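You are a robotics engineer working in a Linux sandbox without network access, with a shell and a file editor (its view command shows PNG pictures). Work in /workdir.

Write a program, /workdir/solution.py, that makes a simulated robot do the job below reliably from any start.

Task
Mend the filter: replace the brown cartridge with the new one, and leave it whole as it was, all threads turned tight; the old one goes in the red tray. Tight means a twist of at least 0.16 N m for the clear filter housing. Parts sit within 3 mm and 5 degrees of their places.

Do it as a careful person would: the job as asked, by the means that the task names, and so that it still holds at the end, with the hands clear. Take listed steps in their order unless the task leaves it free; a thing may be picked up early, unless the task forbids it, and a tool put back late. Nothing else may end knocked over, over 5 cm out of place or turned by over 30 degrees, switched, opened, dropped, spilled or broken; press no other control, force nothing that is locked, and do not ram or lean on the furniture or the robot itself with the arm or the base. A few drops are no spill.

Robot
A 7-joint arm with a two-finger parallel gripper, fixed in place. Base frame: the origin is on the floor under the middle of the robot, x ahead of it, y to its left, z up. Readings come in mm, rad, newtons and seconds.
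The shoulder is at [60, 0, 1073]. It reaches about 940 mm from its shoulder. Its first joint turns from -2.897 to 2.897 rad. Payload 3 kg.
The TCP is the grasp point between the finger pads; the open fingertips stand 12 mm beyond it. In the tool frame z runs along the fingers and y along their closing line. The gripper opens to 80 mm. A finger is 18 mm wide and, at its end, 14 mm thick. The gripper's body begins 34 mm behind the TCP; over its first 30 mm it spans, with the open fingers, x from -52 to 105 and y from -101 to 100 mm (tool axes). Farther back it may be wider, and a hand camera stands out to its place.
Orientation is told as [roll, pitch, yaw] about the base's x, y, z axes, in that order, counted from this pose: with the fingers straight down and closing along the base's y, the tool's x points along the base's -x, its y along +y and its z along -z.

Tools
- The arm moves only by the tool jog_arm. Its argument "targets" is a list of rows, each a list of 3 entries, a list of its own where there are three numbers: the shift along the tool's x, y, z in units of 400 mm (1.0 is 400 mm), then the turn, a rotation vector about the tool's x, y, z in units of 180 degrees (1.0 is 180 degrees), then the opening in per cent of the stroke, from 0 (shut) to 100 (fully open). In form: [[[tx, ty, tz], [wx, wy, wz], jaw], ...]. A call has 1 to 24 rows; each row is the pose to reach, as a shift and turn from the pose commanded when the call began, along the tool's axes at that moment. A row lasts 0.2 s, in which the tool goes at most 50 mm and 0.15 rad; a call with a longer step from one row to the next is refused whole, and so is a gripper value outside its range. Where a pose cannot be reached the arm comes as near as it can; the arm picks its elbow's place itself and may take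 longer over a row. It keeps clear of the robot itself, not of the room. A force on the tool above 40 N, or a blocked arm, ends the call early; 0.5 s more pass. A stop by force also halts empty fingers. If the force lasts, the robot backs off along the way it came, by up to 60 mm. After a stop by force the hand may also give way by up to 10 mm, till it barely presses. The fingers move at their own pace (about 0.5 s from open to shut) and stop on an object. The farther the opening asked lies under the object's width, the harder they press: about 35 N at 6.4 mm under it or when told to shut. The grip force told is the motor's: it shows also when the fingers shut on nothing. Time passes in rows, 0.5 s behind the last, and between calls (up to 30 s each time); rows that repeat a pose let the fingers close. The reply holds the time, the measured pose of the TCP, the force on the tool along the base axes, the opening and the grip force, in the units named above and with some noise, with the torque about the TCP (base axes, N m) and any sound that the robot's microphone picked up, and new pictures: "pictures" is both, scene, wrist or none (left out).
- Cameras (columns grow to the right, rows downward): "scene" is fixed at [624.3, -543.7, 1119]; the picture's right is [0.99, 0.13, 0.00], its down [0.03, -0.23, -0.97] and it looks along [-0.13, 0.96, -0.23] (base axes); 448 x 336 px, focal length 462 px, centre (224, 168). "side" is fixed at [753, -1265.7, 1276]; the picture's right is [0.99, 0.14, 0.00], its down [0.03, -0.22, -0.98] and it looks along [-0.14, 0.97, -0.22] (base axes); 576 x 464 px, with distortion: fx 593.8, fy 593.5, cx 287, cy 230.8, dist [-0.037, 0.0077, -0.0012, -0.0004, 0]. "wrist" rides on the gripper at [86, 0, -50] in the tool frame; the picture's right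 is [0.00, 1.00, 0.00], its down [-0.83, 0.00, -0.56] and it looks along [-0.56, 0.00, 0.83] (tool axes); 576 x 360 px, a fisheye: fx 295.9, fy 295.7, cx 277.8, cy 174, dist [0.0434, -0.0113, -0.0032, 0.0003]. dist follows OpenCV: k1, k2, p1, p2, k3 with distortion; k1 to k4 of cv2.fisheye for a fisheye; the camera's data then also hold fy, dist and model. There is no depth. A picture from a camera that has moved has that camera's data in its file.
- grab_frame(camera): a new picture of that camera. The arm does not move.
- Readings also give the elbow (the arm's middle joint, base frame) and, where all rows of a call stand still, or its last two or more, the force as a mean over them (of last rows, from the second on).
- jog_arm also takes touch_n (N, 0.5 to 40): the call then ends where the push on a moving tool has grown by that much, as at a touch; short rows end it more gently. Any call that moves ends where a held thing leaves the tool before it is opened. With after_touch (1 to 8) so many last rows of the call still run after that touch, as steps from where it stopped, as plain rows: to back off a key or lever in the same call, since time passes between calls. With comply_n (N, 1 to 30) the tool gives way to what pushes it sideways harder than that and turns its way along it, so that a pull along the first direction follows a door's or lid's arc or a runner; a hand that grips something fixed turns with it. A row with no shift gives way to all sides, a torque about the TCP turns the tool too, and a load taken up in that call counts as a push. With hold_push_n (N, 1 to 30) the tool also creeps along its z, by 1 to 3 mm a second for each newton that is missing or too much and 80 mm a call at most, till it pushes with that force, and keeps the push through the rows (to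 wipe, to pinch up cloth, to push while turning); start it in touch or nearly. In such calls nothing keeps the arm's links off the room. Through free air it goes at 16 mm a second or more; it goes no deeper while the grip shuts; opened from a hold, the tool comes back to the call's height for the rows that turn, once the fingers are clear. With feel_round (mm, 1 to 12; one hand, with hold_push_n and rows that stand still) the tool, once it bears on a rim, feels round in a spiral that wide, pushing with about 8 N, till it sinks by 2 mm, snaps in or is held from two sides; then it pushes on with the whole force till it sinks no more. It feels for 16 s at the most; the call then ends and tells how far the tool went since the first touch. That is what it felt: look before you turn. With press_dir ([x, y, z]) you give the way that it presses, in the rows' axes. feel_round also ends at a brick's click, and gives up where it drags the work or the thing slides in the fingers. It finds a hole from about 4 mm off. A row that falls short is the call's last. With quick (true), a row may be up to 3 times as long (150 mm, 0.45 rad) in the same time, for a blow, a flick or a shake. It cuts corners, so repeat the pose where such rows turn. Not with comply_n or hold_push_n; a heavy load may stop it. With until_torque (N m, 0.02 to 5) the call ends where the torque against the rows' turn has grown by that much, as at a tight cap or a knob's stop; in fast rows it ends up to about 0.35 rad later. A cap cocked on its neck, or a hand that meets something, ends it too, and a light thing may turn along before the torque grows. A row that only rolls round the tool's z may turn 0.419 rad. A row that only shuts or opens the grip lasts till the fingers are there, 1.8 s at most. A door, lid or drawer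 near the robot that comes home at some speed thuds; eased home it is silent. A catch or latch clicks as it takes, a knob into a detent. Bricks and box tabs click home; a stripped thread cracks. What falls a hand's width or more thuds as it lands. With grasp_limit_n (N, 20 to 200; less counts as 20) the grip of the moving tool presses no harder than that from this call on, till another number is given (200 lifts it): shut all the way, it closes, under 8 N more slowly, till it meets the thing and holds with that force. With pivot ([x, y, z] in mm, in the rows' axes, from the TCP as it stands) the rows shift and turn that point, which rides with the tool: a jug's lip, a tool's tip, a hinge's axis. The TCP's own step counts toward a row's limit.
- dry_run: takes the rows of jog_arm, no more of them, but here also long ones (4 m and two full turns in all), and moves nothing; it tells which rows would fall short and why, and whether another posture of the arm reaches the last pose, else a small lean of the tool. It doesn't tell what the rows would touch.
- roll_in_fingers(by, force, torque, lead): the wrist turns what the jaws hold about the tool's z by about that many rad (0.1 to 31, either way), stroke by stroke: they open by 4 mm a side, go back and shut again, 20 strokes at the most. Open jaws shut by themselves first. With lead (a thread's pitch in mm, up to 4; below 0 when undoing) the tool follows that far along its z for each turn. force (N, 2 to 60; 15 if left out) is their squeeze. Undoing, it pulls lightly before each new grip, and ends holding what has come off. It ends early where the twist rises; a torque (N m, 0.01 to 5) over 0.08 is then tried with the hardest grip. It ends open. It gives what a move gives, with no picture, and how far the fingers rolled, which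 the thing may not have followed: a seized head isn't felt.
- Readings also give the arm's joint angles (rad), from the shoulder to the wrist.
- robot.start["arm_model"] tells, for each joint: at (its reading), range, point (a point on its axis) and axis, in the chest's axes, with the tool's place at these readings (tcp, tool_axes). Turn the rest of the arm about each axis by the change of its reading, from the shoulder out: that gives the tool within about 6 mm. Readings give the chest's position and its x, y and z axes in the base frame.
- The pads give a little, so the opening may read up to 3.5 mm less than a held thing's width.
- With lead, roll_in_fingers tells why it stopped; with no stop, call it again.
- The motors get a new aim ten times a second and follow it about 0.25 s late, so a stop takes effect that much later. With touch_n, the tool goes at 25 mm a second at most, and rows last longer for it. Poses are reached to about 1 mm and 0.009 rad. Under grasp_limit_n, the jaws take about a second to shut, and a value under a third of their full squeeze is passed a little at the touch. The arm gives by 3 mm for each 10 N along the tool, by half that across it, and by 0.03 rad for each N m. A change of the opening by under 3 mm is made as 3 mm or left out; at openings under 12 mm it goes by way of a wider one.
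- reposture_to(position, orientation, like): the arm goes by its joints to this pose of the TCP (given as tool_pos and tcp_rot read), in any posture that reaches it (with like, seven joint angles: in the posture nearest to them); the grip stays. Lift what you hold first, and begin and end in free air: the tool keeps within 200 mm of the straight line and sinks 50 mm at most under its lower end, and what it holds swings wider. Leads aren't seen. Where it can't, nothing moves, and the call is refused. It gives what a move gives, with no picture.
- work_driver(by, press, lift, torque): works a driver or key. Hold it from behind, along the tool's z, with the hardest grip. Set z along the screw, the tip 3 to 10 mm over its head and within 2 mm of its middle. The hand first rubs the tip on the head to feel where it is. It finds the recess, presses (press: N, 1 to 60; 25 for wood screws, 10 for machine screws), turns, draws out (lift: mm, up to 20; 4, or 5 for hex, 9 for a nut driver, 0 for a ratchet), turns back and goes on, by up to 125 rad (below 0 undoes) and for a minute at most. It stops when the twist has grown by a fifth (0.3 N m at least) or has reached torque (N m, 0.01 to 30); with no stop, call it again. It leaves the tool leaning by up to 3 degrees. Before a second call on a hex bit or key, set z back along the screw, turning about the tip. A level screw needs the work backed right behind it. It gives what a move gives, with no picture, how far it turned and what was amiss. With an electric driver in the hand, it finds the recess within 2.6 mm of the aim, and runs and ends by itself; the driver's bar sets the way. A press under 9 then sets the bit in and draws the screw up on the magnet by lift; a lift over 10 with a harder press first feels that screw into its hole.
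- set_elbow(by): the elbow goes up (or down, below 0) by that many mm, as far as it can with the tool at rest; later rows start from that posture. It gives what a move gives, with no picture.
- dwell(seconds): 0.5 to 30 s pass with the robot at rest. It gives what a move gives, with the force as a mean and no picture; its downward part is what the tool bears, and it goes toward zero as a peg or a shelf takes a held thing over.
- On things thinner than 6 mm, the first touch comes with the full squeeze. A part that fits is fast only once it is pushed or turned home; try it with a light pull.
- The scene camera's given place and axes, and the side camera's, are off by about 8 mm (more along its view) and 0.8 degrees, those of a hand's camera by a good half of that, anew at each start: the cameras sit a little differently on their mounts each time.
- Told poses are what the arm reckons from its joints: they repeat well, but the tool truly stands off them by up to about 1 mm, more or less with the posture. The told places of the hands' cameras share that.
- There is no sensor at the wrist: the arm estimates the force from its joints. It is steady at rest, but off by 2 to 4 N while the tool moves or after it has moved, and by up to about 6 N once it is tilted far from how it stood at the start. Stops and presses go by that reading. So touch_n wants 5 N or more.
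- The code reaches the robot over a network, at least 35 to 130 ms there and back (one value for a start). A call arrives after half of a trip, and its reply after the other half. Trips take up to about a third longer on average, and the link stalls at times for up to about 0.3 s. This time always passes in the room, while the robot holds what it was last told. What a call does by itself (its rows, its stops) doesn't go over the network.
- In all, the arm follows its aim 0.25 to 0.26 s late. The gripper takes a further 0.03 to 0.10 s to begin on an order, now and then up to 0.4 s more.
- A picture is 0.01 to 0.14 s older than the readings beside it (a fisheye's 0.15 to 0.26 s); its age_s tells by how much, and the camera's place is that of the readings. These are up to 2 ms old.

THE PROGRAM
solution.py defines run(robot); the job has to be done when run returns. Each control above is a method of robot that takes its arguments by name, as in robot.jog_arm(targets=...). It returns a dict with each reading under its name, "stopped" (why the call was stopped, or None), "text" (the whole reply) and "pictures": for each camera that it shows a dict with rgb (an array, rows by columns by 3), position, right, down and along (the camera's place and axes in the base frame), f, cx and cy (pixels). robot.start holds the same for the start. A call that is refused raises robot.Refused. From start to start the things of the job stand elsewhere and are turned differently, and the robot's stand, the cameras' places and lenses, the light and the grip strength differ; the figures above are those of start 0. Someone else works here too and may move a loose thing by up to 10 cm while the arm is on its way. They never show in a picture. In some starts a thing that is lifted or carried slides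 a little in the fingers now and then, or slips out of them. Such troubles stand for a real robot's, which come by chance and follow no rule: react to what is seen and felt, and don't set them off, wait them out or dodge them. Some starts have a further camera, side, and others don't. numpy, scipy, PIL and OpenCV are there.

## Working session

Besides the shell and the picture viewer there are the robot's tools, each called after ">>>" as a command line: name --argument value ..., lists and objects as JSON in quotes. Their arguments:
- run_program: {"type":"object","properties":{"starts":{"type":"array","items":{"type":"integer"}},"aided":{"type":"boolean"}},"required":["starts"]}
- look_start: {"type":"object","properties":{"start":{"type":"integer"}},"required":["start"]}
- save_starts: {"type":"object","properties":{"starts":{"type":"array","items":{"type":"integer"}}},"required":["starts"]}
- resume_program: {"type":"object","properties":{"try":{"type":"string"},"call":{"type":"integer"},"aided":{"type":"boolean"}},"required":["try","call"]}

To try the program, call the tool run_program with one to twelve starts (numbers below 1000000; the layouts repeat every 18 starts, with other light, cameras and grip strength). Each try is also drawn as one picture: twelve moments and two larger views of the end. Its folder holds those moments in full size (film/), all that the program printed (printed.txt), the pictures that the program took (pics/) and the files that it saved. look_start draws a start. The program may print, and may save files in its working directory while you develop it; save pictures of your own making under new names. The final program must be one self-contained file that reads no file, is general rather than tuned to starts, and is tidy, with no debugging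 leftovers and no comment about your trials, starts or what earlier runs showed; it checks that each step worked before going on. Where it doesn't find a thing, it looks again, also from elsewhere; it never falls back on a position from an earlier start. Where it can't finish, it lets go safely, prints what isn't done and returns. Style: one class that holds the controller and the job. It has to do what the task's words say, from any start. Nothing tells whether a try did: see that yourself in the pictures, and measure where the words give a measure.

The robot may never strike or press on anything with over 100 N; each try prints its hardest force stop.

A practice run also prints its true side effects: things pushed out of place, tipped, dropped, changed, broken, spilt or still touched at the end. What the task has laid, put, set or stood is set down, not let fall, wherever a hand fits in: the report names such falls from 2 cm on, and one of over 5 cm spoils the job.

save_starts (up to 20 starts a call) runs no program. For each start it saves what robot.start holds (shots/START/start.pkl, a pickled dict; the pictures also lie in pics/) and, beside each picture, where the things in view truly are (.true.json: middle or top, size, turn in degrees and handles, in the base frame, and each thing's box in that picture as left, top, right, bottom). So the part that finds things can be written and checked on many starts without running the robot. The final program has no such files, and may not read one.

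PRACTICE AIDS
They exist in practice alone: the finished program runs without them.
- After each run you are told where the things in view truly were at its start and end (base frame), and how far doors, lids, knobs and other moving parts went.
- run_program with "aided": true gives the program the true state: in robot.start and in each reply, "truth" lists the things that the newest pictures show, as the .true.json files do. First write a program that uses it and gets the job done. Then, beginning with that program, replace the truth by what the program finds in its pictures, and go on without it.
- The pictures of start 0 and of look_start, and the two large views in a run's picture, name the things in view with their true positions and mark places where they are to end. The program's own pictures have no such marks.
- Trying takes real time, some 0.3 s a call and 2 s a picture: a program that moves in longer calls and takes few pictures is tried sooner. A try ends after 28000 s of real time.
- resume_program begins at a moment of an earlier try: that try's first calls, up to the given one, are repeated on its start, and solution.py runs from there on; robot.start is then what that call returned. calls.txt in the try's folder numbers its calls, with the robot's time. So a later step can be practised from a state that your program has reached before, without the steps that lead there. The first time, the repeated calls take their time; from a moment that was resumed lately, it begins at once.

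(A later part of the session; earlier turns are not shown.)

```bash
cd /workdir && wc -l src/*.py && cat src/a_head.py && cat src/b_vision.py
```

```text
   81 src/a_head.py
  372 src/b_vision.py
  116 src/c_find.py
  160 src/d_plan.py
  833 src/e_robot.py
 1562 total
"""Replaces the cartridge of a tap filter.

Lengths are in mm, angles in rad, places in the base frame. Things are found by matching the outlines of their
known shapes to the pictures. A round thing has a `base` (the middle of its open end) and an `axis` (towards its
closed end); a flat one has its middle as `base` and the direction of its long side as `axis`. A pose of the hand is
[x, y, z, heading, tilt]: the fingers close level, and `tilt` swings them from straight down towards `heading`.
"""
from collections import deque, namedtuple
from contextlib import suppress
from itertools import product
from types import SimpleNamespace

import cv2
import numpy as np
from scipy.optimize import least_squares
from scipy.spatial import ConvexHull
from scipy.spatial.transform import Rotation

UP = np.array([0.0, 0.0, 1.0])
RISE = np.array([0.0, 0.0, 1.0, 0.0, 0.0])

# ---------------------------------------------------------------- the things

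NEW, OLD, HOUSING = "new cartridge", "brown cartridge", "housing"

# A piece of a round thing. Each end is None (no edge to see), JOINT (meets the next piece) or a free rim's bevel.
Piece = namedtuple("Piece", "colour radius low high ends")
# A rectangle with walls of `height` under it, leaning by `lean` about its long side.
Plate = namedtuple("Plate", "colour length width height lean")
JOINT = "joint"


def cartridge_pieces(caps, pleats):
    return (Piece(caps, 20.0, 0.0, 8.5, (0.0, JOINT)),
            Piece(pleats, 19.2, 8.5, 94.0, (None, None)),
            Piece(caps, 20.0, 94.0, 103.0, (JOINT, 3.0)))


def housing_pieces(low):
    return (Piece("black", 29.0, low, low + 13.5, (0.5, JOINT)),
            Piece("clear", 27.5, low + 13.5, low + 120.0, (None, None)),
            Piece("black", 28.9, low + 120.0, low + 139.0, (JOINT, 2.0)))


SEAT = {NEW: 34.0, OLD: 34.0, HOUSING: 22.0}  # how high each part's base sits over the foot's
FOOT_TOP = Piece("grey", 61.7, 20.8, 21.0, (0.0, 0.0))
SHAPES = {
    NEW: cartridge_pieces("blue", "pale"),
    OLD: cartridge_pieces("olive", "brown"),
    HOUSING: housing_pieces(0.0),
    "foot": (FOOT_TOP, Piece("black", 23.4, 21.0, 34.0, (0.0, 1.5)), Piece("grey", 7.0, 34.0, 54.0, (None, None))),
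    "foot's top": (FOOT_TOP,),
    "closed filter": (FOOT_TOP, *housing_pieces(SEAT[HOUSING])),
    "mat": Plate("blue", 560.0, 170.0, 0.0, 0.0),
    "tray": Plate("red", 126.0, 126.0, 30.0, 0.0),
    "leaflet": Plate("white", 420.0, 328.0, 0.0, 0.94),
}
SPOUT = np.linspace([0.0, 58.0, 63.0], [87.0, 70.0, 63.0], 12)  # along its top, in the foot's axes
MAT_THICKNESS, TRAY_DEPTH = 8.0, 26.0
# How far a thing has to sink past what it goes over or into, on the way to its place.
PASSES_OVER = {(NEW, "foot"): 20.0, (HOUSING, "foot"): 106.0, (OLD, "tray"): TRAY_DEPTH}
SNAG = {NEW: 10.0, HOUSING: 1.5}  # a part that bears more than this above its seat may have missed the way in
THREAD, LEAD = 6 * np.pi, 3.0 / (2 * np.pi)  # the housing's thread: its whole turn, and mm for each rad

# ---------------------------------------------------------------- the robot

SHOULDER = np.array([60.0, 0.0, 1073.0])
UPPER_ARM, FOREARM, KINK = 326.6, 392.8, 0.21  # KINK: of the forearm against the line from elbow to wrist
STRETCH = 713.0  # how far the wrist may be from the shoulder
LEAST_BEND = 0.1  # of the hand against the forearm: a wrist that passes its dead centre may jam on the way back
CAMERA = np.array([86.0, 0.0, -50.0])
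HEADINGS = (-1.6, 3.3)  # what the last joint allows, counted from the bearing of the hand
# A finger, from its tip backwards: tool z, and how far its two faces stand out from the pad.
FINGER = ((12.0, -1.5, 16.0), (-11.0, -1.5, 22.0), (-12.0, 4.0, 23.0), (-26.0, 14.0, 40.0), (-50.0, 14.0, 46.0))
GRIP_DEPTH = {NEW: 20.0, OLD: 20.0, HOUSING: 13.0}  # from the end at which a thing is taken to the TCP
OPENING = {NEW: 64.0, OLD: 64.0, HOUSING: 80.0}
CLEARANCE = 24.0  # kept under and around a load, which may slide in the fingers
TILTS = np.array([0, 0.15, -0.15, 0.3, -0.3, 0.45, -0.45, 0.6, -0.6, 0.7, -0.7, 0.8, -0.8])
STROKE = 4.0  # how far the wrist turns the housing in one grip
TIGHT = (0.44, 0.34)  # N m, kept up, that count as tight before and at the thread's end; the foot stays put under them
SEEN, SEEN_AGAIN = 0.48, 0.4  # the least likeness that counts as seeing a thing: anywhere, and where it is expected


# ---------------------------------------------------------------- geometry

def unit(v):
    return v / (np.linalg.norm(v, axis=-1, keepdims=True) + 1e-9)


def dot(a, b):
    return np.einsum("...i,...i->...", a, b)


def ramp(x, low, high):
    return np.clip((x - low) / (high - low), 0.0, 1.0)


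def flat(heading):
    """The level unit vector(s) of a heading."""
    return np.stack([np.cos(heading), np.sin(heading), np.zeros_like(heading)], -1)


def heading_of(v):
    return float(np.arctan2(v[1], v[0]))


def thing(name, base, axis=UP, score=0.0):
    return SimpleNamespace(name=name, shape=SHAPES[name], base=np.array(base, float), axis=np.array(axis, float),
                           score=score)


def half_length(shape):
    """How far a thing's middle lies from its base, along its axis."""
    return 0.0 if isinstance(shape, Plate) else shape[-1].high / 2


def middle_of(item):
    return item.base + half_length(item.shape) * item.axis


def ends_of(item):
    return np.array([item.base, 2 * middle_of(item) - item.base])


def stands(item):
    """Whether a thing stands on one of its ends."""
    return abs(item.axis[2]) > 0.97


def distance_to(item, points):
    """How far points lie from a round thing; below 0 inside."""
    offset = points - middle_of(item)
    height = offset @ item.axis
    radius = np.sqrt(np.maximum(dot(offset, offset) - height ** 2, 0))
    outside = np.array([radius - item.shape[0].radius, abs(height) - half_length(item.shape)])
    return np.hypot(*np.maximum(outside, 0)) + np.minimum(outside.max(0), 0)


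def ring_about(axis, count):
    """Unit vectors, evenly spread, at right angles to an axis."""
    side, angles = unit(np.cross(axis, [0.1, 0.2, 1.0])), np.arange(count)[:, None] * 2 * np.pi / count
    return np.cos(angles) * side + np.sin(angles) * np.cross(axis, side)


def moved(item, freedom, amounts):
    """Bases and axes of a thing after it went by `amounts` along the rows of `freedom` (shift, change of axis).

    A round thing swings about its middle."""
    change = amounts @ freedom
    axis = unit(item.axis + change[..., 3:])
    return item.base + change[..., :3] + half_length(item.shape) * (item.axis - axis), axis


def freedom_of(item, across, height=0.3):
    """The ways in which a thing at rest may be off, one row for each, scaled by how much."""
    rows = [[across, 0, 0, 0, 0, 0], [0, across, 0, 0, 0, 0], [0, 0, height, 0, 0, 0]]
    if not stands(item):
        side = unit(np.cross(UP, item.axis))
        if isinstance(item.shape, Plate):
            rows.append([0, 0, 0, *(side * 2 * across / item.shape.length)])
        else:
            rows[2][2] = max(height, across / 2)
            rows += [[0, 0, 0, *(side * across / 40)], [0, 0, 0, *(np.cross(item.axis, side) * across / 70)]]
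    return np.array(rows, float)


# ---------------------------------------------------------------- pictures

def mounted(view, mount):
    """Place and axes of a view's camera, corrected by the six numbers of its mount."""
    return view.told_eye + view.told_axes @ mount[:3], view.told_axes @ Rotation.from_rotvec(mount[3:]).as_matrix()


def project(view, points, camera=None):
    eye, axes = camera or (view.eye, view.axes)
    local = (points - eye) @ axes
    radius = np.hypot(local[..., 0], local[..., 1]) + 1e-9
    angle = np.minimum(np.arctan2(radius, local[..., 2]), 1.4)
    if view.fisheye:
        k, square = view.dist, angle * angle
        spread = angle * (1 + square * (k[0] + square * (k[1] + square * (k[2] + square * k[3]))))
    else:
        slope = np.tan(angle)
        square = np.minimum(slope * slope, 1.0)
        spread = slope * (1 + square * (view.dist[0] + square * view.dist[1]))
    return local[..., :2] * (spread / radius)[..., None] * view.focal + view.centre


def sample(image, pixels):
    """Interpolated values of a picture at any array of pixels; 0 outside of it."""
    count = pixels.size // 2
    grid = np.zeros((count // 1000 + 1, 1000, 2), np.float32)
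    grid.reshape(-1, 2)[:count] = pixels.reshape(-1, 2)
    values = cv2.remap(image, grid, None, cv2.INTER_LINEAR)
    return values.reshape(-1, *image.shape[2:])[:count].reshape(pixels.shape[:-1] + image.shape[2:])


def tones_of(rgb):
    """Lightness, red against blue, and green against both; all as logarithms."""
    red, green, blue = np.moveaxis(np.log(rgb + 8.0), -1, 0)
    return np.stack([(red + green + blue) / 3, red - blue, green - (red + blue) / 2], -1).astype(np.float32)


def colour_maps(view, cast):
    """For each colour's name, how well every pixel fits it (0 to 1), given the camera's colour cast. A channel that
    is burnt out leaves the colour in doubt."""
    warm, green = view.tones[..., 1] - cast[0], view.tones[..., 2] - cast[1]
    light = np.exp(view.tones[..., 0] - np.percentile(view.tones[::4, ::4, 0], 75))
    red = ramp(-green, 0.08, 0.18) * ramp(warm, 0.2, 0.4)
    grey = ramp(warm, -0.28, -0.14) * ramp(warm, 0.36, 0.18)
    dull = ramp(abs(warm) * light, 0.3, 0.17) * ramp(green, -0.4, -0.25)
    burnt = ramp(view.rgb, 246, 252)
    return {
        "burnt": burnt.min(-1),
        "red": red,
        "blue": np.maximum(ramp(warm, -0.08, -0.22), 0.6 * burnt[..., 2]),
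        "wood": np.maximum(ramp(warm, 0.1, 0.25) * ramp(light, 0.1, 0.2), 0.6 * burnt[..., 0]) * (1 - red),
        "grey": grey * ramp(light, 0.15, 0.3),
        "white": ramp(abs(warm), 0.25, 0.12) * ramp(light, 0.4, 0.6),
        "pale": ramp(warm, -0.28, -0.14) * ramp(warm, 0.55, 0.35) * ramp(light, 0.08, 0.2),
        "black": dull * ramp(light, 0.85, 0.5),
        "olive": dull * ramp(light, 1.5, 1.1) * ramp(warm, -0.28, -0.14),
        "brown": ramp(warm, 0.05, 0.25) * ramp(light, 0.9, 0.6) * ramp(green, -0.4, -0.25),
        "clear": np.ones_like(warm),
    }


def view_of(picture, cast=(0.0, 0.0), mount=None):
    """A picture with its camera and colour maps. `usable` marks the pixels that show the table's side."""
    rgb = cv2.GaussianBlur(np.asarray(picture["rgb"], np.float32), (0, 0), 0.7)
    usable = np.zeros(rgb.shape[:2], np.float32)
    usable[3:-3, 3:-3] = 1
    view = SimpleNamespace(
        rgb=rgb, tones=tones_of(rgb), usable=usable, contrasts=(0.04, 0.25), fisheye=picture.get("model") == "fisheye",
        told_eye=np.array(picture["position"], float),
        told_axes=np.array([picture["right"], picture["down"], picture["along"]], float).T,
        focal=np.array([picture["f"], picture.get("fy", picture["f"])]),
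        centre=np.array([picture["cx"], picture["cy"]]) - 0.5, dist=picture.get("dist", (0, 0)))
    view.colours = colour_maps(view, cast)
    view.eye, view.axes = mounted(view, np.zeros(6) if mount is None else mount)
    return view


def mask_hand(view, position, rotation, opening):
    """Takes the fingers and the gripper's body out of a wrist view."""
    for side in (-1, 1):
        for section in zip(FINGER, FINGER[1:]):
            corners = np.array([[x, side * (opening / 2 + y), z] for z, *ys in section for y in ys for x in (-11, 11)])
            hull = cv2.convexHull(np.int32(project(view, position + corners @ rotation.T).round()))
            cv2.fillConvexPoly(view.usable, hull, 0)
    rows, columns = np.indices(view.usable.shape)
    view.usable[rows > view.centre[1] + 178 - 40 * ((columns - view.centre[0]) / view.focal[0]) ** 2] = 0


# ---------------------------------------------------------------- outlines

def plate_outline(plate, base, axis, eye, count):
    along = axis[:, None]
    across = np.cos(plate.lean) * np.cross(UP, along) + np.sin(plate.lean) * UP
    steps = np.linspace(-0.42, 0.42, 2 * count)[:, None]
    points, normals = [], []
    sides = (along, plate.length), (across, plate.width)
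    for (out, reach), (run, span) in (sides, sides[::-1]):
        for sign in (-1, 1):
            edge = base[:, None] + sign * reach / 2 * out + steps * span * run
            wall_in_view = dot(eye - edge, sign * out) > 0
            points.append(edge - plate.height * wall_in_view[..., None] * UP)
            normals.append(np.broadcast_to(sign * out, edge.shape))
    points = np.concatenate(points, 1)
    return [(plate.colour, points, np.concatenate(normals, 1), np.full(points.shape[:2], plate.width / 2))]


def round_outline(pieces, base, axis, eye, count):
    base, axis = base[:, None], axis[:, None]
    eye_height = dot(eye - base, axis)[..., None]
    towards = eye - base - eye_height * axis
    distance = np.linalg.norm(towards, axis=-1, keepdims=True) + 1e-6
    towards = towards / distance
    aside = np.cross(axis, towards)
    parts = []
    for piece in pieces:
        tangent = np.arccos(np.minimum(piece.radius / distance, 1.0))
        length = piece.high - piece.low
        slant = distance / np.hypot(distance, eye_height - piece.low - length / 2)
        points, normals, depths = [], [], []
        rungs = max(1, round(count * length / 60))
        heights = np.tile(piece.low + length * (np.arange(rungs) + 0.5) / rungs, 2)[:, None]
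        radial = np.cos(tangent) * towards + np.repeat([-1, 1], rungs)[:, None] * np.sin(tangent) * aside
        points.append(base + heights * axis + piece.radius * radial)
        normals.append(radial)
        depths.append(np.broadcast_to(piece.radius * (slant[..., 0] > 0.15), radial.shape[:2]))
        face_in_view = [eye_height < piece.low, eye_height > piece.high]
        faces = sum(seen for seen, end in zip(face_in_view, piece.ends) if end not in (None, JOINT))
        depth = (length * slant / 2 + faces * piece.radius * np.sqrt(1 - slant ** 2))[..., 0]
        steps = np.linspace(-0.88, 0.88, round(count * (1.5 + piece.radius / 30)))[:, None]
        for sign, height, end, seen in zip((-1, 1), (piece.low, piece.high), piece.ends, face_in_view):
            if end is None:
                continue
            bevel = 0.0 if end == JOINT else end
            angle = np.where(seen & (end != JOINT), np.pi + steps * (np.pi - tangent), steps * tangent)
            radial = np.cos(angle) * towards + np.sin(angle) * aside
            rim = base + (height - sign * bevel) * axis + (piece.radius - bevel) * radial
            normal = unit(np.cross(np.cross(axis, radial), rim - eye))
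            outwards = sign * axis + (radial if end != JOINT else 0.0)
            normal *= np.sign(dot(normal, outwards))[..., None]
            points.append(rim + bevel * normal)
            normals.append(normal)
            depths.append(np.broadcast_to(depth, rim.shape[:2]))
        parts.append((piece.colour, *(np.concatenate(values, 1) for values in (points, normals, depths))))
    return parts


def outline(shape, base, axis, eye, count):
    """For many poses of a shape, piece by piece: its colour, points on its outline as seen from `eye`, the outward
    normals there, and how far inwards one stays on the piece (0 where the thing hides itself)."""
    if isinstance(shape, Plate):
        return plate_outline(shape, base, axis, eye, count)
    parts = round_outline(shape, base, axis, eye, count)
    for piece, (_, points, _, depth) in zip(shape, parts):
        others = [other for other in shape if other is not piece]
        depth[hidden(points, eye, others, base[:, None], axis[:, None])] = 0
    return parts


def hidden(points, eye, pieces, base, axis):
    """Which points lie behind one of these opaque pieces."""
    height, rise = dot(points - base, axis), dot(eye - points, axis)
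    rise = np.where(abs(rise) < 1e-6, 1e-6, rise)
    start, run = points - base - height[..., None] * axis, eye - points - rise[..., None] * axis
    a, b, c = dot(run, run) + 1e-9, dot(start, run), dot(start, start)
    behind = np.zeros(height.shape, bool)
    for piece in pieces:
        if piece.colour != "clear":
            first, last = (piece.low + 0.3 - height) / rise, (piece.high - 0.3 - height) / rise
            first, last = np.maximum(np.minimum(first, last), 0), np.minimum(np.maximum(first, last), 1)
            nearest = np.minimum(np.maximum(-b / a, first), last)
            behind |= (first < last) & (c + nearest * (2 * b + nearest * a) < (piece.radius - 0.3) ** 2)
    return behind


def in_sight(view, points, blockers):
    seen = sample(view.usable, project(view, points)) > 0.99
    for blocker in blockers:
        seen &= ~hidden(points, view.eye, blocker.shape, blocker.base, blocker.axis)
    return seen


def likeness(shape, base, axis, views, gap, blockers=(), count=3):
    """For many poses, how well (0 to 1) the views show the shape: each piece is to have its colour just inside its
    outline, and another one `gap` outside."""
    support, weight, whole = 0.0, 0.0, 0.0
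    for view in views:
        supports, weights = [], []
        for colour, points, normals, depth in outline(shape, base, axis, view.eye, count):
            inner = project(view, points - np.minimum(gap, depth)[..., None] * normals)
            outer = project(view, points + gap * normals)
            counts = np.minimum(depth / gap, 1) * (0.3 if colour == "clear" else 1.0)
            whole = whole + counts.sum(1) / len(views)
            counts *= in_sight(view, points, blockers) * (sample(view.usable, outer) > 0.99)
            counts *= 1 - sample(view.colours["burnt"], inner) * sample(view.colours["burnt"], outer)
            contrast = np.linalg.norm((sample(view.tones, inner) - sample(view.tones, outer)) * (0.6, 1, 2), axis=-1)
            supports.append((counts * sample(view.colours[colour], inner) * ramp(contrast, *view.contrasts)).sum(1))
            weights.append(counts.sum(1))
        support, weight = support + np.array(supports), weight + np.array(weights)
    shares = np.sqrt(weight)
    agreement = np.exp((shares * np.log(0.03 + 0.97 * support / (weight + 1e-6))).sum(0) / (shares.sum(0) + 1e-6))
    return agreement * ramp(weight.sum(0) / whole, 0.1, 0.6)


def climb(item, freedom, views, gaps, blockers=(), tries=120):
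    """The likest pose near a thing's own, by a search that narrows along with `gaps`."""
    chance = np.random.default_rng(0)
    best, reach = np.zeros(len(freedom)), 1.0
    for gap in gaps:
        amounts = best + reach * chance.normal(size=(tries, len(freedom))) * chance.uniform(0.2, 1.2, (tries, 1))
        amounts[0] = best
        scores = likeness(item.shape, *moved(item, freedom, amounts), views, gap, blockers)
        scores *= np.exp(-0.004 * (amounts ** 2).sum(1))
        best, reach = amounts[np.argmax(scores)], reach * 0.62
    return thing(item.name, *moved(item, freedom, best), scores.max())


def track(item, freedom, views, blockers=()):
    """The likest pose near a thing's own; looks three times as far if there is no good match close by."""
    near = climb(item, freedom, views, (5, 4, 3, 2.5), blockers)
    if near.score > 0.7:
        return near
    far = climb(item, 3 * freedom, views, (9, 7, 6, 5, 4, 3, 2.5), blockers, 300)
    return far if far.score > near.score + 0.1 else near


def edges_near(item, view, reach, blockers):
    """Points of a thing's outline, their normals in the picture, the edges found within `reach` pixels of them,
    and how far each is to be trusted."""
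    offsets = np.arange(-reach - 2, reach + 2.1, 0.5)
    found = []
    for colour, points, normals, depth in outline(item.shape, item.base[None], item.axis[None], view.eye, 12):
        keep = (depth[0] > 0.8) & in_sight(view, points[0], blockers)
        if colour == "clear" or not keep.any():
            continue
        points = points[0][keep]
        pixels = project(view, points)
        normals = unit(project(view, points + 0.2 * normals[0][keep]) - pixels)
        lines = pixels[:, None] + offsets[:, None] * normals[:, None]
        profile, fits = sample(view.rgb, lines), sample(view.colours[colour], lines)
        slope = np.linalg.norm(profile[:, 3:-1] - profile[:, 1:-3], axis=-1) / (profile.mean((1, 2))[:, None] + 30)
        peaks = (slope[:, 1:-1] >= slope[:, :-2]) & (slope[:, 1:-1] > slope[:, 2:])
        merit = np.sqrt(slope[:, 1:-1]) * (0.2 + fits[:, :-6]) * np.exp(-(offsets[3:-3] / reach) ** 2) * peaks
        rows, best = np.arange(len(points)), merit.argmax(1)
        before, peak, after = (slope[rows, best + k] for k in range(3))
        shift = offsets[3:-3][best] + 0.25 * np.clip((after - before) / (2 * peak - before - after + 1e-9), -1, 1)
        trust = ramp(peak, 0.04, 0.3) * (merit[rows, best] > 0) * (sample(view.usable, lines).min(1) > 0.99)
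        if isinstance(item.shape, Plate):
            trust *= fits[rows, best]
        found.append((points, normals, pixels + shift[:, None] * normals, trust))
    return [np.concatenate(values) for values in zip(*found)]


def fit(items, freedoms, views, blockers=(), mount=None, reaches=(4, 3, 2)):
    """Fits things to the edges in the views, by least squares. With `mount`, the wrist camera's mount is fitted
    along with them. Returns the things and the mount."""
    bounds = np.cumsum([0] + [len(freedom) for freedom in freedoms])
    mount_play = np.array([4.0, 4.0, 7.0, 0.008, 0.008, 0.008])

    def placed(x):
        return [thing(item.name, *moved(item, freedom, x[a:b]), item.score)
                for item, freedom, a, b in zip(items, freedoms, bounds, bounds[1:])]

    def cameras(x):
        return [(view.eye, view.axes) if mount is None else mounted(view, x[-6:] * mount_play) for view in views]

    def misfits(x, now, matches):
        new, camera, values = placed(x), cameras(x), [x]
        swings = [Rotation.from_rotvec(np.cross(old.axis, item.axis)).as_matrix() for old, item in zip(now, new)]
        for i, j, points, normals, edges, trust in matches:
            points = new[i].base + (points - now[i].base) @ swings[i].T
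            off = dot(project(views[j], points, camera[j]) - edges, normals) / 0.7
            values.append(trust * np.sign(off) * np.sqrt(np.log1p(off ** 2)))
        return np.concatenate(values)

    x = np.concatenate([np.zeros(bounds[-1]), [] if mount is None else mount / mount_play])
    for reach in reaches:
        now, matches = placed(x), []
        for i, item in enumerate(now):
            others = [other for other in (*now, *blockers) if other is not item and not isinstance(other.shape, Plate)]
            for j, view in enumerate(views):
                edges = edges_near(item, view, reach, others)
                if edges:
                    matches.append((i, j, *edges))
        x = least_squares(misfits, x, args=(now, matches), max_nfev=12).x
        for view, camera in zip(views, cameras(x)):
            view.eye, view.axes = camera
    return placed(x), None if mount is None else x[-6:] * mount_play
```

```bash
cd /workdir && cat src/c_find.py
```

```text
# ---------------------------------------------------------------- searching

def grid(centre, radius, step):
    """A level square grid of points."""
    steps = np.arange(-radius, radius + 1, step)
    return centre + np.stack(np.broadcast_arrays(steps[None], steps[:, None], 0.0), -1)


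def beyond(plate, points):
    """How far points lie outside the rim of a level flat thing; below 0 inside."""
    offset = points - plate.base
    return np.maximum(abs(offset @ plate.axis) - plate.shape.length / 2,
                      abs(offset @ np.cross(UP, plate.axis)) - plate.shape.width / 2)


def colours_at(views, points, *colours, doubt=0.01):
    """How well the points show each of the colours, on average over the views that hold them."""
    total, count = 0.0, doubt
    for view in views:
        pixels = project(view, points)
        seen = sample(view.usable, pixels)
        total = total + seen * np.array([sample(view.colours[colour], pixels) for colour in colours])
        count = count + seen
    return total / count


def locate_mat(views, centre, radius, heights):
    """The place that looks most like the mat: a blue patch of its size with some red on it and bare table around."""
    step, best, stencils = 20, thing("mat", centre), []
    for axis in flat(np.arange(0, np.pi, np.pi / 24)):
        outside = beyond(thing("mat", np.zeros(3), axis), grid(0.0, 360, step))
        masks = ramp(-outside, -10, 10), ramp(outside, -10, 10) * (outside < 50)
        stencils.append((axis, *(np.float32(mask / mask.sum()) for mask in masks)))
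    for height in heights:
        points = grid(np.array([*centre[:2], height]), radius, step)
        blue, red, wood = np.float32(colours_at(views, points, "blue", "red", "wood", doubt=0.3))
        for axis, inside, around in stencils:
            blue_share, red_share = cv2.filter2D(blue, -1, inside), np.minimum(cv2.filter2D(red, -1, inside), 0.15)
            scores = (blue_share + red_share) * cv2.filter2D(wood, -1, around) * (0.25 + 5 * red_share)
            if scores.max() > best.score:
                best = thing("mat", points.reshape(-1, 3)[scores.argmax()], axis, scores.max())
    return best


def cast_of(view, mat):
    """The camera's colour cast, from the colours of the mat and of the table around it."""
    points = grid(mat.base, 340, 12)
    pixels, outside = project(view, points), beyond(mat, points)
    tones, seen = sample(view.tones, pixels)[..., 1:], sample(view.usable, pixels) > 0.99
    inside, around = tones[seen & (outside < -10)], tones[seen & (outside > 10) & (outside < 60)]
    return (np.median(inside[inside[:, 0] < np.median(inside[:, 0])], 0) + np.median(around, 0)) / 2 - (0.07, 0.04)


def table_edges(views, mat):
    """The sides of the table top around the mat, as rows (outward normal, offset)."""
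    points = grid(mat.base - MAT_THICKNESS * UP, 600, 10)
    bare = np.uint8(colours_at(views, points, "wood", "blue").sum(0) > 0.7)
    _, labels = cv2.connectedComponents(cv2.morphologyEx(bare, cv2.MORPH_OPEN, np.ones((4, 4))))
    around_mat = np.unique(labels[beyond(mat, points) < 40])
    return ConvexHull(points[np.isin(labels, around_mat[around_mat > 0])][:, :2]).equations


def spout_of(views, foot):
    """Points along the spout, from the foot's base: where the views show neither table nor mat nor tray."""
    spouts = SPOUT @ Rotation.from_rotvec(np.arange(0, 2 * np.pi, 0.02)[:, None] * UP).as_matrix()
    lines = [foot.base + spouts[:, 5:] * (scale, scale, 1) - 3 * UP for scale in (0.85, 1.0, 1.15)]
    inner, middle, outer = (colours_at(views, line, "wood", "blue", "red").sum(0) for line in lines)
    return spouts[(np.minimum(inner, outer) - middle).mean(1).argmax()]


def search(name, spots, views, blockers=()):
    """The likest pose of a thing that rests on one of the spots, standing or lying."""
    shape = SHAPES[name]
    if isinstance(shape, Plate):
        gap, colour, probes = shape.width / 12, shape.colour, (0.0, 0.45 * shape.length)
        height = shape.height + np.sin(shape.lean) * shape.width / 2
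        ways = [(height, axis) for axis in flat(np.arange(36) * np.pi / 18)]
    else:
        gap, colour, probes = 7.0, shape[1].colour if name in (NEW, OLD) else "clear", (0.0,)
        ways = [(half_length(shape), UP)]
        if name in SEAT:
            ways += [(shape[0].radius, axis) for axis in flat(np.arange(14) * np.pi / 14)]
    middles = np.concatenate([spots + height * UP for height, _ in ways])
    axes = np.repeat([axis for _, axis in ways], len(spots), 0)
    likely = np.any([colours_at(views, middles + probe * axes, colour)[0] > 0.3 for probe in probes], 0)
    for blocker in blockers:
        likely &= distance_to(blocker, middles) > 10
    middles, axes = middles[likely], axes[likely]
    bases, scores = middles - half_length(shape) * axes, np.zeros(len(middles))
    for start in range(0, len(bases), 2000):
        rows = slice(start, start + 2000)
        scores[rows] = likeness(shape, bases[rows], axes[rows], views, gap, blockers, 2)
    found = [thing(name, spots[0])]
    while len(found) < 8 and scores.any():
        best = scores.argmax()
        item = thing(name, bases[best], axes[best])
        freedom = freedom_of(item, gap * 0.7, 8.0 if name in SEAT and not stands(item) else 0.3)
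        item = climb(item, freedom, views, gap * np.array([1, 0.8, 0.6, 0.5, 0.43]), blockers)
        item.score *= np.linalg.norm((spots - middle_of(item))[:, :2], axis=1).min() < 3 * gap
        found.append(item)
        scores[(np.linalg.norm(middles - middles[best], axis=1) < 4 * gap) & (abs(axes @ axes[best]) > 0.8)] = 0
    return max(found, key=lambda item: item.score)


def shows_opening(item, face, view):
    """Whether the end face of a round thing, with its middle at `face`, is the open one: there the housing lets light
    through its black collar, and a cartridge has a dark bore."""
    def lightness(percentile, *radii):
        points = face + np.multiply.outer(radii, ring_about(item.axis, 16))
        return np.percentile(sample(view.tones[..., 0], project(view, points)), percentile)

    if item.name == HOUSING:
        return lightness(50, 6) > lightness(20, 18, 22, 25) + 0.9
    return lightness(15, 3, 5.5) < lightness(25, 14) - 0.19
```

```bash
cd /workdir && cat src/d_plan.py && sed -n 1,300p src/e_robot.py
```

```text
# ---------------------------------------------------------------- the hand among the things

def rotation_of(poses):
    """The tool's axes, as columns."""
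    ahead, tilt = flat(poses[..., 3]), poses[..., 4:]
    y, z = np.cross(UP, ahead), np.sin(tilt) * ahead - np.cos(tilt) * UP
    return np.stack([np.cross(y, z), y, z], -1)


def poses_of(positions, headings, tilts):
    headings, tilts = np.broadcast_arrays(headings, tilts)
    return np.concatenate([np.broadcast_to(positions, (*tilts.shape, 3)), headings[..., None], tilts[..., None]], -1)


def wrapped(angle):
    return (angle + np.pi) % (2 * np.pi) - np.pi


def bearing(points):
    return np.arctan2(points[..., 1] - SHOULDER[1], points[..., 0] - SHOULDER[0])


def wrist_of(poses):
    """Where the arm's wrist has to be."""
    along, towards = rotation_of(poses)[..., 2], SHOULDER - poses[..., :3]
    return poses[..., :3] - 207 * along + 88 * unit(towards - dot(towards, along)[..., None] * along)


def posture(poses):
    """With the elbow up: the wrist's distance from the shoulder, the hand's heading counted from the wrist's bearing,
    and how far the hand is bent down from the forearm."""
    wrist = wrist_of(poses)
    stretch, twist = np.linalg.norm(wrist - SHOULDER, axis=-1), poses[..., 3] - bearing(wrist)
    at_wrist = np.arccos(np.minimum((stretch ** 2 + FOREARM ** 2 - UPPER_ARM ** 2) / (2 * stretch * FOREARM), 1))
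    outward = np.arctan(np.tan(poses[..., 4]) * np.cos(twist))
    return stretch, twist, np.arccos((SHOULDER[2] - wrist[..., 2]) / stretch) - at_wrist - KINK - outward


def strain(poses):
    """How awkward poses are for the arm; infinite where it can't take them."""
    (stretch, twist, bend), tilt = posture(poses), poses[..., 4]
    possible = (stretch < STRETCH) & (twist == np.clip(twist, *HEADINGS)) & (bend > LEAST_BEND) & (abs(tilt) < 1.05)
    cost = 2.2 * ramp(stretch, STRETCH - 33, STRETCH) + 0.5 * ramp(bend, 3 * LEAST_BEND, LEAST_BEND) + 0.05 * abs(twist)
    return np.where(possible, cost + abs(tilt) + 2 * np.maximum(-tilt * np.cos(twist), 0), np.inf)


def within_reach(poses, longest=STRETCH + 1):
    """The poses, drawn in and tilted towards the robot as far as the arm's length and its wrist call for."""
    poses = poses.copy()
    for _ in range(5):
        stretch, twist, bend = posture(poses)
        poses[..., :3] -= np.maximum(stretch - longest, 0)[..., None] * flat(poses[..., 3] - twist)
        poses[..., 4] -= 0.45 * np.maximum(LEAST_BEND - 0.02 - bend, 0) * np.cos(twist)
    return poses


def path(start, goal, step, turn=0.13):
    """Poses from just after `start` up to `goal`, no farther apart than `step` and `turn`."""
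    change = goal - start
    count = int(max(np.linalg.norm(change[:3]) / step, np.linalg.norm(change[3:]) / turn)) + 1
    return np.linspace(start, goal, count + 1)[1:]


def in_tool(item, position, rotation):
    return thing(item.name, (item.base - position) @ rotation, item.axis @ rotation, item.score)


def in_room(held, position, rotation):
    return thing(held.name, position + rotation @ held.base, rotation @ held.axis, held.score)


def headings_for(item):
    """The headings at which the fingers close across a round thing."""
    if stands(item):
        return bearing(item.base) + np.arange(HEADINGS[0] + 0.1, HEADINGS[1], 0.25)
    return heading_of(item.axis) + np.pi * np.arange(-2, 3)


def grip_on(item, headings, tilts, by_end=False):
    """Poses that take a round thing by an end, or else as near to its middle as the gripper's body allows."""
    poses, half, radius = poses_of(item.base, headings, tilts), half_length(item.shape), item.shape[0].radius
    along = rotation_of(poses)[..., 2]
    slant = along @ item.axis
    depth = np.minimum((30 - radius * np.sqrt(np.maximum(1 - slant ** 2, 0))) / (abs(slant) + 1e-6), half)
    depth = np.where(by_end | (abs(slant) > 0.6), np.minimum(depth, GRIP_DEPTH[item.name]), depth)
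    poses[..., :3] = middle_of(item) - (np.sign(slant) * (half - depth))[..., None] * item.axis
    if not stands(item):
        poses[..., 2] += 3
    return poses


def grips_on(item):
    """All the ways to take a round thing."""
    return np.reshape([grip_on(item, headings_for(item)[:, None], TILTS, by_end) for by_end in (False, True)], (-1, 5))


def strokes_on(item, step):
    """The poses that set the shut fingertips on top of a lying thing, and how they then go to shift it by `step`. Where
    it rolls, they start behind its crest, go about twice as far as it does and end lower."""
    across = unit(np.cross(UP, item.axis))
    rolled = (step @ across) * across
    top = middle_of(item) + item.shape[0].radius * UP - 0.34 * rolled
    headings = headings_for(thing(item.name, top))[:, None]
    poses = np.reshape([poses_of(top + shift * item.axis, headings, TILTS) for shift in (0, -25, 25)], (-1, 5))
    rotations = rotation_of(poses)
    poses[:, :3] -= 9 * np.sign(poses[:, 4:]) * rotations[..., 0] + FINGER[0][0] * rotations[..., 2]
    poses = poses[np.isfinite(strain(poses))]
    run = np.append(step + 0.9 * rolled - 0.25 * np.linalg.norm(rolled) * UP, (0, 0))
    return poses[hand_gaps(poses + 10 * RISE, 0.0, surface_of(item)) > 3], run


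def placings(held, goal, headings):
    """Poses that bring a held thing to the base and axis of `goal`."""
    tilts = wrapped(np.arctan2(goal.axis[2], flat(headings) @ goal.axis) - np.arctan2(-held.axis[2], -held.axis[0]))
    poses = poses_of(goal.base, headings, tilts)
    poses[..., :3] -= rotation_of(poses) @ held.base
    return poses


def best_of(places, count):
    return sorted(places, key=lambda place: place.score)[:count]


def surface_of(item):
    """Points on a thing, close enough together that the hand can't pass between them."""
    if isinstance(item.shape, Plate):
        plate = item.shape
        across = np.cos(plate.lean) * np.cross(UP, item.axis) + np.sin(plate.lean) * UP
        steps = np.linspace(-0.5, 0.5, 13)
        return np.array([item.base + a * plate.length * item.axis + b * plate.width * across
                         for a in steps for b in steps if plate.lean or max(abs(a), abs(b)) == 0.5])
    return np.concatenate([item.base + height * item.axis + radius * ring_about(item.axis, radius // 2.5 + 2)
                           for _, radius, low, high, _ in item.shape
                           for height in np.linspace(high, low, int((high - low) / 22 + 1.7))])


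def hand_boxes(opening):
    """Boxes (low corner, high corner) that hold the half of the hand with y above 0, in the tool's axes, and the room
    that its finger needs to close."""
    pad = opening / 2
    return np.array([[[-9, pad - 12, -11], [9, pad + 16, 12]], [[-10, pad - 12, -34], [10, pad + 36, -11]],
                     [[-25, 0, -60], [25, 101, -34]], [[-34, 0, -135], [34, 101, -60]],
                     [[-52, 0, -110], [105, 32, -34]], [[-65, 0, -290], [65, 65, -95]]])


def hand_gaps(poses, opening, points):
    """For each pose, how far the hand and the forearm stay from the points."""
    local, wrist = (points - poses[:, None, :3]) @ rotation_of(poses), wrist_of(poses)[:, None]
    local[..., 1] = abs(local[..., 1])
    gaps = [np.linalg.norm(local - np.clip(local, *box), axis=-1) for box in hand_boxes(opening)]
    forearm = unit(SHOULDER - wrist)
    nearest = wrist + np.clip(dot(points - wrist, forearm), 0, 250)[..., None] * forearm
    return np.min([*gaps, np.linalg.norm(points - nearest, axis=-1) - 65], (0, 2))


def crowding(gaps):
    """The cost of coming that near to something."""
    return np.where(gaps > 3, 2 * ramp(gaps, 28, 3), np.inf)


# ---------------------------------------------------------------- the robot and its job

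class Setback(Exception):
    """A step did not work out. The job goes on from whatever a new look shows."""


class FilterMender:
    def __init__(self, robot):
        self.robot, self.reading = robot, robot.start
        self.aim = self.measured()  # the best guess at the commanded position and rotation
        self.opening = 80.0
        self.cast, self.mount = (0.0, 0.0), np.zeros(6)
        self.things, self.edges, self.spout = {}, None, None
        self.held = None  # in the tool's axes
        self.ends_unknown = set()
        self.engaged = THREAD  # how far the housing is screwed on
        self.idle_twists = deque(maxlen=22)  # the last readings with an empty hand: they tell the reading's zero
        self.calibrated = self.unsure = self.tight = False
        self.setbacks = 0  # since the last part was handled as meant
        self.chance = np.random.default_rng(0)

    # ------------------------------------------------------------ moving

    def measured(self):
        rotation = Rotation.from_euler("xyz", self.reading["tcp_rot"]).as_matrix() @ np.diag([-1.0, 1.0, -1.0])
        return np.array(self.reading["tool_pos"], float), rotation

    def pose(self):
        position, rotation = self.aim
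        rough = bearing(position) - self.reading["joint angles"][6]
        heading = rough + wrapped(heading_of(rotation[:, 1]) - np.pi / 2 - rough)
        return np.array([*position, heading, np.arctan2(rotation[:, 2] @ flat(heading), -rotation[2, 2])])

    def down(self):
        """The way down, in the tool's axes."""
        return (-self.aim[1][2]).tolist()

    def jog(self, shifts, turns, **options):
        """Runs rows given in mm and rad along the tool's axes. Returns whether the robot stopped them."""
        rows = [[shift, turn, self.opening / 0.8]
                for shift, turn in zip((shifts / 400).tolist(), (turns / np.pi).tolist())]
        self.reading = self.robot.jog_arm(targets=rows, **options)
        stopped = self.reading["stopped"]
        (position, rotation), (aimed_position, aimed_rotation) = self.measured(), self.aim
        lag = aimed_position + aimed_rotation @ shifts[-1] - position
        twist = (Rotation.from_matrix(rotation.T @ aimed_rotation) * Rotation.from_rotvec(turns[-1])).as_rotvec()
        self.aim = position, rotation
        if not self.held:
            self.idle_twists.append(self.reading["ft_torque"][2])
        elif not self.grips(self.held.name):
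            name, self.held = self.held.name, None
            self.things.pop(name)
            raise Setback(f"the {name} slipped out of the fingers")
        if stopped and (not options or "left the tool" in stopped):
            raise Setback(stopped)
        if stopped or "hold_push_n" in options:
            return True
        if np.linalg.norm(lag) > 12 or np.linalg.norm(twist) > 0.1:
            raise Setback("the arm fell short of a pose")
        self.aim = (position + 0.6 * np.clip(lag, -1, 1),
                    rotation @ Rotation.from_rotvec(0.6 * np.clip(twist, -0.008, 0.008)).as_matrix())
        return False

    def stay(self, rows, **options):
        self.jog(np.zeros((rows, 3)), np.zeros((rows, 3)), **options)

    def set_opening(self, opening):
        self.opening = opening
        self.stay(3)

    def grips(self, name):
        return -7 < self.reading["grip_width"] - 2 * SHAPES[name][0].radius < 2

    def move(self, *goals, step=None, **options):
        """Goes straight from goal to goal, gently with a load. Returns whether a touch ended it."""
        line = [self.pose()]
        for goal in goals:
            if abs(goal - line[-1]).max() > 1e-6:
                line += [*path(line[-1], goal, step or (12.0 if self.held else 36.0)), goal]
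        line[1:] = within_reach(np.array(line))[1:]
        poses = np.array([pose for start, goal in zip(line, line[1:]) for pose in path(start, goal, 45.0, 0.135)])
        for first in range(0, len(poses), 22):
            rows, (position, rotation) = poses[first:first + 22], self.aim
            turns = Rotation.from_matrix(rotation.T @ rotation_of(rows)).as_rotvec()
            if self.jog((rows[:, :3] - position) @ rotation, turns, **options):
                return True
        return False

    def rise_to(self, height):
        """Eases the fingers open and takes the hand straight up."""
        self.set_opening(min(self.reading["grip_width"] + 24, 80.0))
        try:
            self.move(self.pose() + max(height - self.pose()[2], 0) * RISE)
        except Setback:
            self.swing_to(height)
        self.opening = 80.0
        self.unwind(2.0)

    def swing_to(self, height):
        """Swings the hand up about the shoulder, which works even with the other joints at their ends."""
        position, rotation = self.aim
        arm = position - SHOULDER
        turns = np.outer(np.linspace(0, 1, 24), unit(np.cross(arm, UP))) * (height - position[2]) / np.hypot(*arm[:2])
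        self.jog((Rotation.from_rotvec(turns).apply(arm) - arm) @ rotation, turns @ rotation)

    def unwind(self, most):
        """Takes the arm to its usual posture if it is straight, or if a part of it has rolled by more than `most`."""
        upper_roll, elbow, lower_roll = self.reading["joint angles"][2:5]
        if elbow < 0.6 or max(abs(upper_roll), abs(lower_roll)) > most:
            heading = float(bearing(self.pose()))
            self.reading = self.robot.reposture_to(position=(SHOULDER + 480 * flat(heading) + 50 * UP).tolist(),
                                                   orientation=[0, 0, heading], like=[heading, 0, 0, 2.1, 0, 1.1, 0])
            self.aim = self.measured()

    def travel(self, goal):
        """Goes up, across and down to a pose; with a load, no higher than the things on the way call for."""
        start = self.pose()
        way = np.vstack([start, path(start, goal, 12)])
        way[:, 2] = min(start[2], goal[2]) if self.held else max(min(start[2], goal[2]), self.level() + 195)
        for _ in range(40):
            low = self.clearance(within_reach(way), self.opening, self.held) < (CLEARANCE if self.held else 15)
            if not low.any():
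                break
            way[low, 2] += 8
        way[[0, -1], 2] = np.maximum(way[[0, -1], 2], [start[2], goal[2]])
        heights = np.minimum(np.maximum.accumulate(way[:, 2]), np.maximum.accumulate(way[::-1, 2])[::-1])
        corners = [(0, heights[0])]
        for i in np.flatnonzero(np.diff(heights)):
            at = i + (heights[i + 1] < heights[i])
            corners += [(at, heights[i]), (at, heights[i + 1])]
        corners.append((-1, heights[-1]))
        self.move(*[way[i] + (height - way[i, 2]) * RISE for i, height in corners], goal)

    def turn(self, angle, step, pull=0.0, **options):
        """Rolls the hand along the housing's thread, tightening above 0, and `pull` mm higher than the thread leads
        it. Returns how far it got."""
        before = self.pose()[3]
        angles = np.append(np.linspace(0, angle, int(abs(angle) / step) + 2)[0 if pull else 1:], angle)[:, None]
        self.jog((LEAD * angles - pull) * UP, angles * UP, **options)
        turned = before - self.pose()[3]
        self.engaged += turned
        self.centre_foot()
        return turned

    def centre_foot(self):
        """Shut jaws centre the hand on the cap: corrects the foot's place along their line."""
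        position, rotation = self.measured()
        line, foot = rotation[:, 1] * (1, 1, 0), self.things["foot"]
        foot.base += line * (line @ (position - foot.base))

    # ------------------------------------------------------------ the room

    def level(self):
        return self.things["mat"].base[2]

    def ground(self, points):
        """The height of what a thing would rest on."""
        heights = self.level() - MAT_THICKNESS * (beyond(self.things["mat"], points) > 0)
        if "tray" in self.things:
            tray = self.things["tray"]
            heights = np.where(beyond(tray, points) < 0, tray.base[2] - TRAY_DEPTH, heights)
        if "foot" in self.things:
            foot = self.things["foot"].base
            on_foot = np.linalg.norm((points - foot)[..., :2], axis=-1) < FOOT_TOP.radius
            heights = np.where(on_foot, foot[2] + FOOT_TOP.high, heights)
        return heights

    def margin(self, points):
        """How far points lie inside the table's edge."""
        return -(points[..., :2] @ self.edges[:, :2].T + self.edges[:, 2]).max(-1)

    def spots(self, centre, radius, step):
        points = grid(centre, radius, step).reshape(-1, 3)
        points[:, 2] = self.ground(points)
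        return points[self.margin(points) > 35]

    def others(self, *names):
        """The things that stand about, besides those named and the one held."""
        skipped = (*names, "mat", self.held and self.held.name)
        return [item for item in self.things.values() if item.name not in skipped]

    def obstacles(self, *names):
        points = [surface_of(item) for item in self.others(*names)]
        if "foot" in self.things and self.spout is not None:
            points += [self.things["foot"].base + self.spout + height * UP for height in (3, -15, -33)]
        return np.concatenate(points) if points else np.array([SHOULDER])

    def clearance(self, poses, opening, held=None, but=()):
        """For each pose, how far the hand and what it holds stay from the ground and from all things `but` those."""
        rotations, obstacles = rotation_of(poses), self.obstacles(*but)
        gaps = [hand_gaps(poses, opening, obstacles)]
        if held:
            local = (obstacles - poses[:, None, :3]) @ rotations
            middles, slants = poses[:, 2] + rotations[:, 2] @ middle_of(held), abs(rotations[:, 2] @ held.axis)
            sag = half_length(held.shape) * slants + held.shape[0].radius * np.sqrt(np.maximum(1 - slants ** 2, 0))
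            gaps += [distance_to(held, local).min(1), middles - sag - self.level()]
        for low, high in hand_boxes(opening):
            corners = np.array([[x, y, high[2]] for x in (low[0], high[0]) for y in (-high[1], high[1])])
            corners = poses[:, None, :3] + corners @ rotations.transpose(0, 2, 1)
            gaps.append(2 * (corners[..., 2] - self.ground(corners)).min(1))
        return np.min(gaps, 0)

    def cost(self, poses, name, absent=None, opening=None):
        """How ill poses serve to take or leave the thing named, were `absent` not there; infinite where they won't do.
        After setbacks, chance has a say, so that the same try isn't made over and over."""
        costs = np.maximum(strain(poses), strain(poses + 80 * RISE))
        possible = np.isfinite(costs)
        if possible.any():
            opening = OPENING[name] if opening is None else opening
            costs[possible] += crowding(self.clearance(poses[possible], opening, but=(name, absent)))
        return costs + max(self.setbacks - 1, 0) * self.chance.random(len(poses))

    def takeable(self, item):
        return np.isfinite(self.cost(grips_on(item), item.name)).any()

    def seat(self, name):
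        """A part as it sits on the foot."""
        undone = (THREAD - np.clip(self.engaged, 0, THREAD)) * LEAD if name == HOUSING else 0.0
        return thing(name, self.things["foot"].base + (SEAT[name] + undone) * UP)

    def seated(self, name):
        if name not in self.things or "foot" not in self.things:
            return False
        item = self.things[name]
        return item.axis[2] > 0.99 and np.linalg.norm(item.base - self.seat(name).base) < 6

    def binned(self):
        if OLD not in self.things or "tray" not in self.things:
            return False
        ends, tray = ends_of(self.things[OLD]), self.things["tray"]
        return beyond(tray, ends).max() < 0 and ends[:, 2].min() < tray.base[2] + 5

    def loose_parts(self, name):
        """The parts, besides the one named, that stand about and have yet to be taken."""
        return [part for part in self.others(name)
                if part.name in SEAT and not (self.seated(part.name) or part.name == OLD and self.binned())]

    # ------------------------------------------------------------ looking

    def view(self, picture):
        view = view_of(picture, self.cast, self.mount)
        mask_hand(view, *self.measured(), self.reading["grip_width"])
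        return view

    def look(self):
        self.stay(1)
        return self.view(self.robot.grab_frame(camera="wrist")["pictures"]["wrist"])

    def viewpoint(self, target, distance, heading, lean):
        """The pose nearest to one that sees a point from `distance`, leaning from straight down towards `heading`."""
        twists = HEADINGS[0] + 0.1, HEADINGS[1] - 0.1
        twist = np.clip(wrapped(heading - bearing(target) - np.mean(twists)) + np.mean(twists), *twists)
        pose = poses_of(target, bearing(target) + twist, lean - 0.42)
        pose[:3] -= distance * (np.sin(lean) * flat(pose[3]) - np.cos(lean) * UP) + rotation_of(pose) @ CAMERA
        for _ in range(30):
            pose = within_reach(pose, STRETCH - 30)
            if self.clearance(pose[None], self.opening)[0] > 30:
                break
            pose[2] += 15
        pose[3] = bearing(pose) + np.clip(pose[3] - bearing(pose), *twists)
        return pose

    def look_from(self, pose):
        self.travel(pose)
        return self.look()

    def survey(self, shift=0.0, distance=480.0):
        """Three views of the table from high up, aimed `shift` along the mat from its middle."""
        mat = self.things["mat"]
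        ahead = np.cross(UP, mat.axis)
        ahead *= np.sign(ahead @ (mat.base - SHOULDER))
        targets = {side: mat.base + (shift + 75 * side) * np.cross(UP, ahead) - 30 * ahead for side in (-1, 0, 1)}
        views = [self.look_from(self.viewpoint(target, distance, heading_of(ahead) - side / 2, 0.35))
                 for side, target in targets.items()]
        self.unwind(0.5)
        return views

    def blockers(self, name):
        """What may hide the thing named."""
        items = self.others(name) + ([in_room(self.held, *self.measured())] if self.held else [])
        return [item for item in items if not isinstance(item.shape, Plate)]

    def note(self, item, views, least):
        """Notes the exact pose of a thing if its likeness is high enough. Returns whether it is."""
        if item.score > least:
            (self.things[item.name],), _ = fit([item], [freedom_of(item, 2.0, 0.02)], views, self.blockers(item.name))
        return item.score > least

    def confirm(self, name, views, least=SEEN_AGAIN):
        """Whether the views show a thing where it is expected."""
        item = self.things[name]
        return self.note(track(item, freedom_of(item, 2.5), views, self.blockers(name)), views, least)

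    def locate(self, name, views):
        """Searches the whole table for a thing. Returns whether it is there."""
        blockers, step = self.blockers(name), 10 if name in SEAT else SHAPES[name].width / 13
        found = [search(name, self.spots(self.things["mat"].base, 620, step), views, blockers)]
        if name in SEAT and not (name == NEW and self.seated(OLD) or name == OLD and self.seated(NEW)):
```

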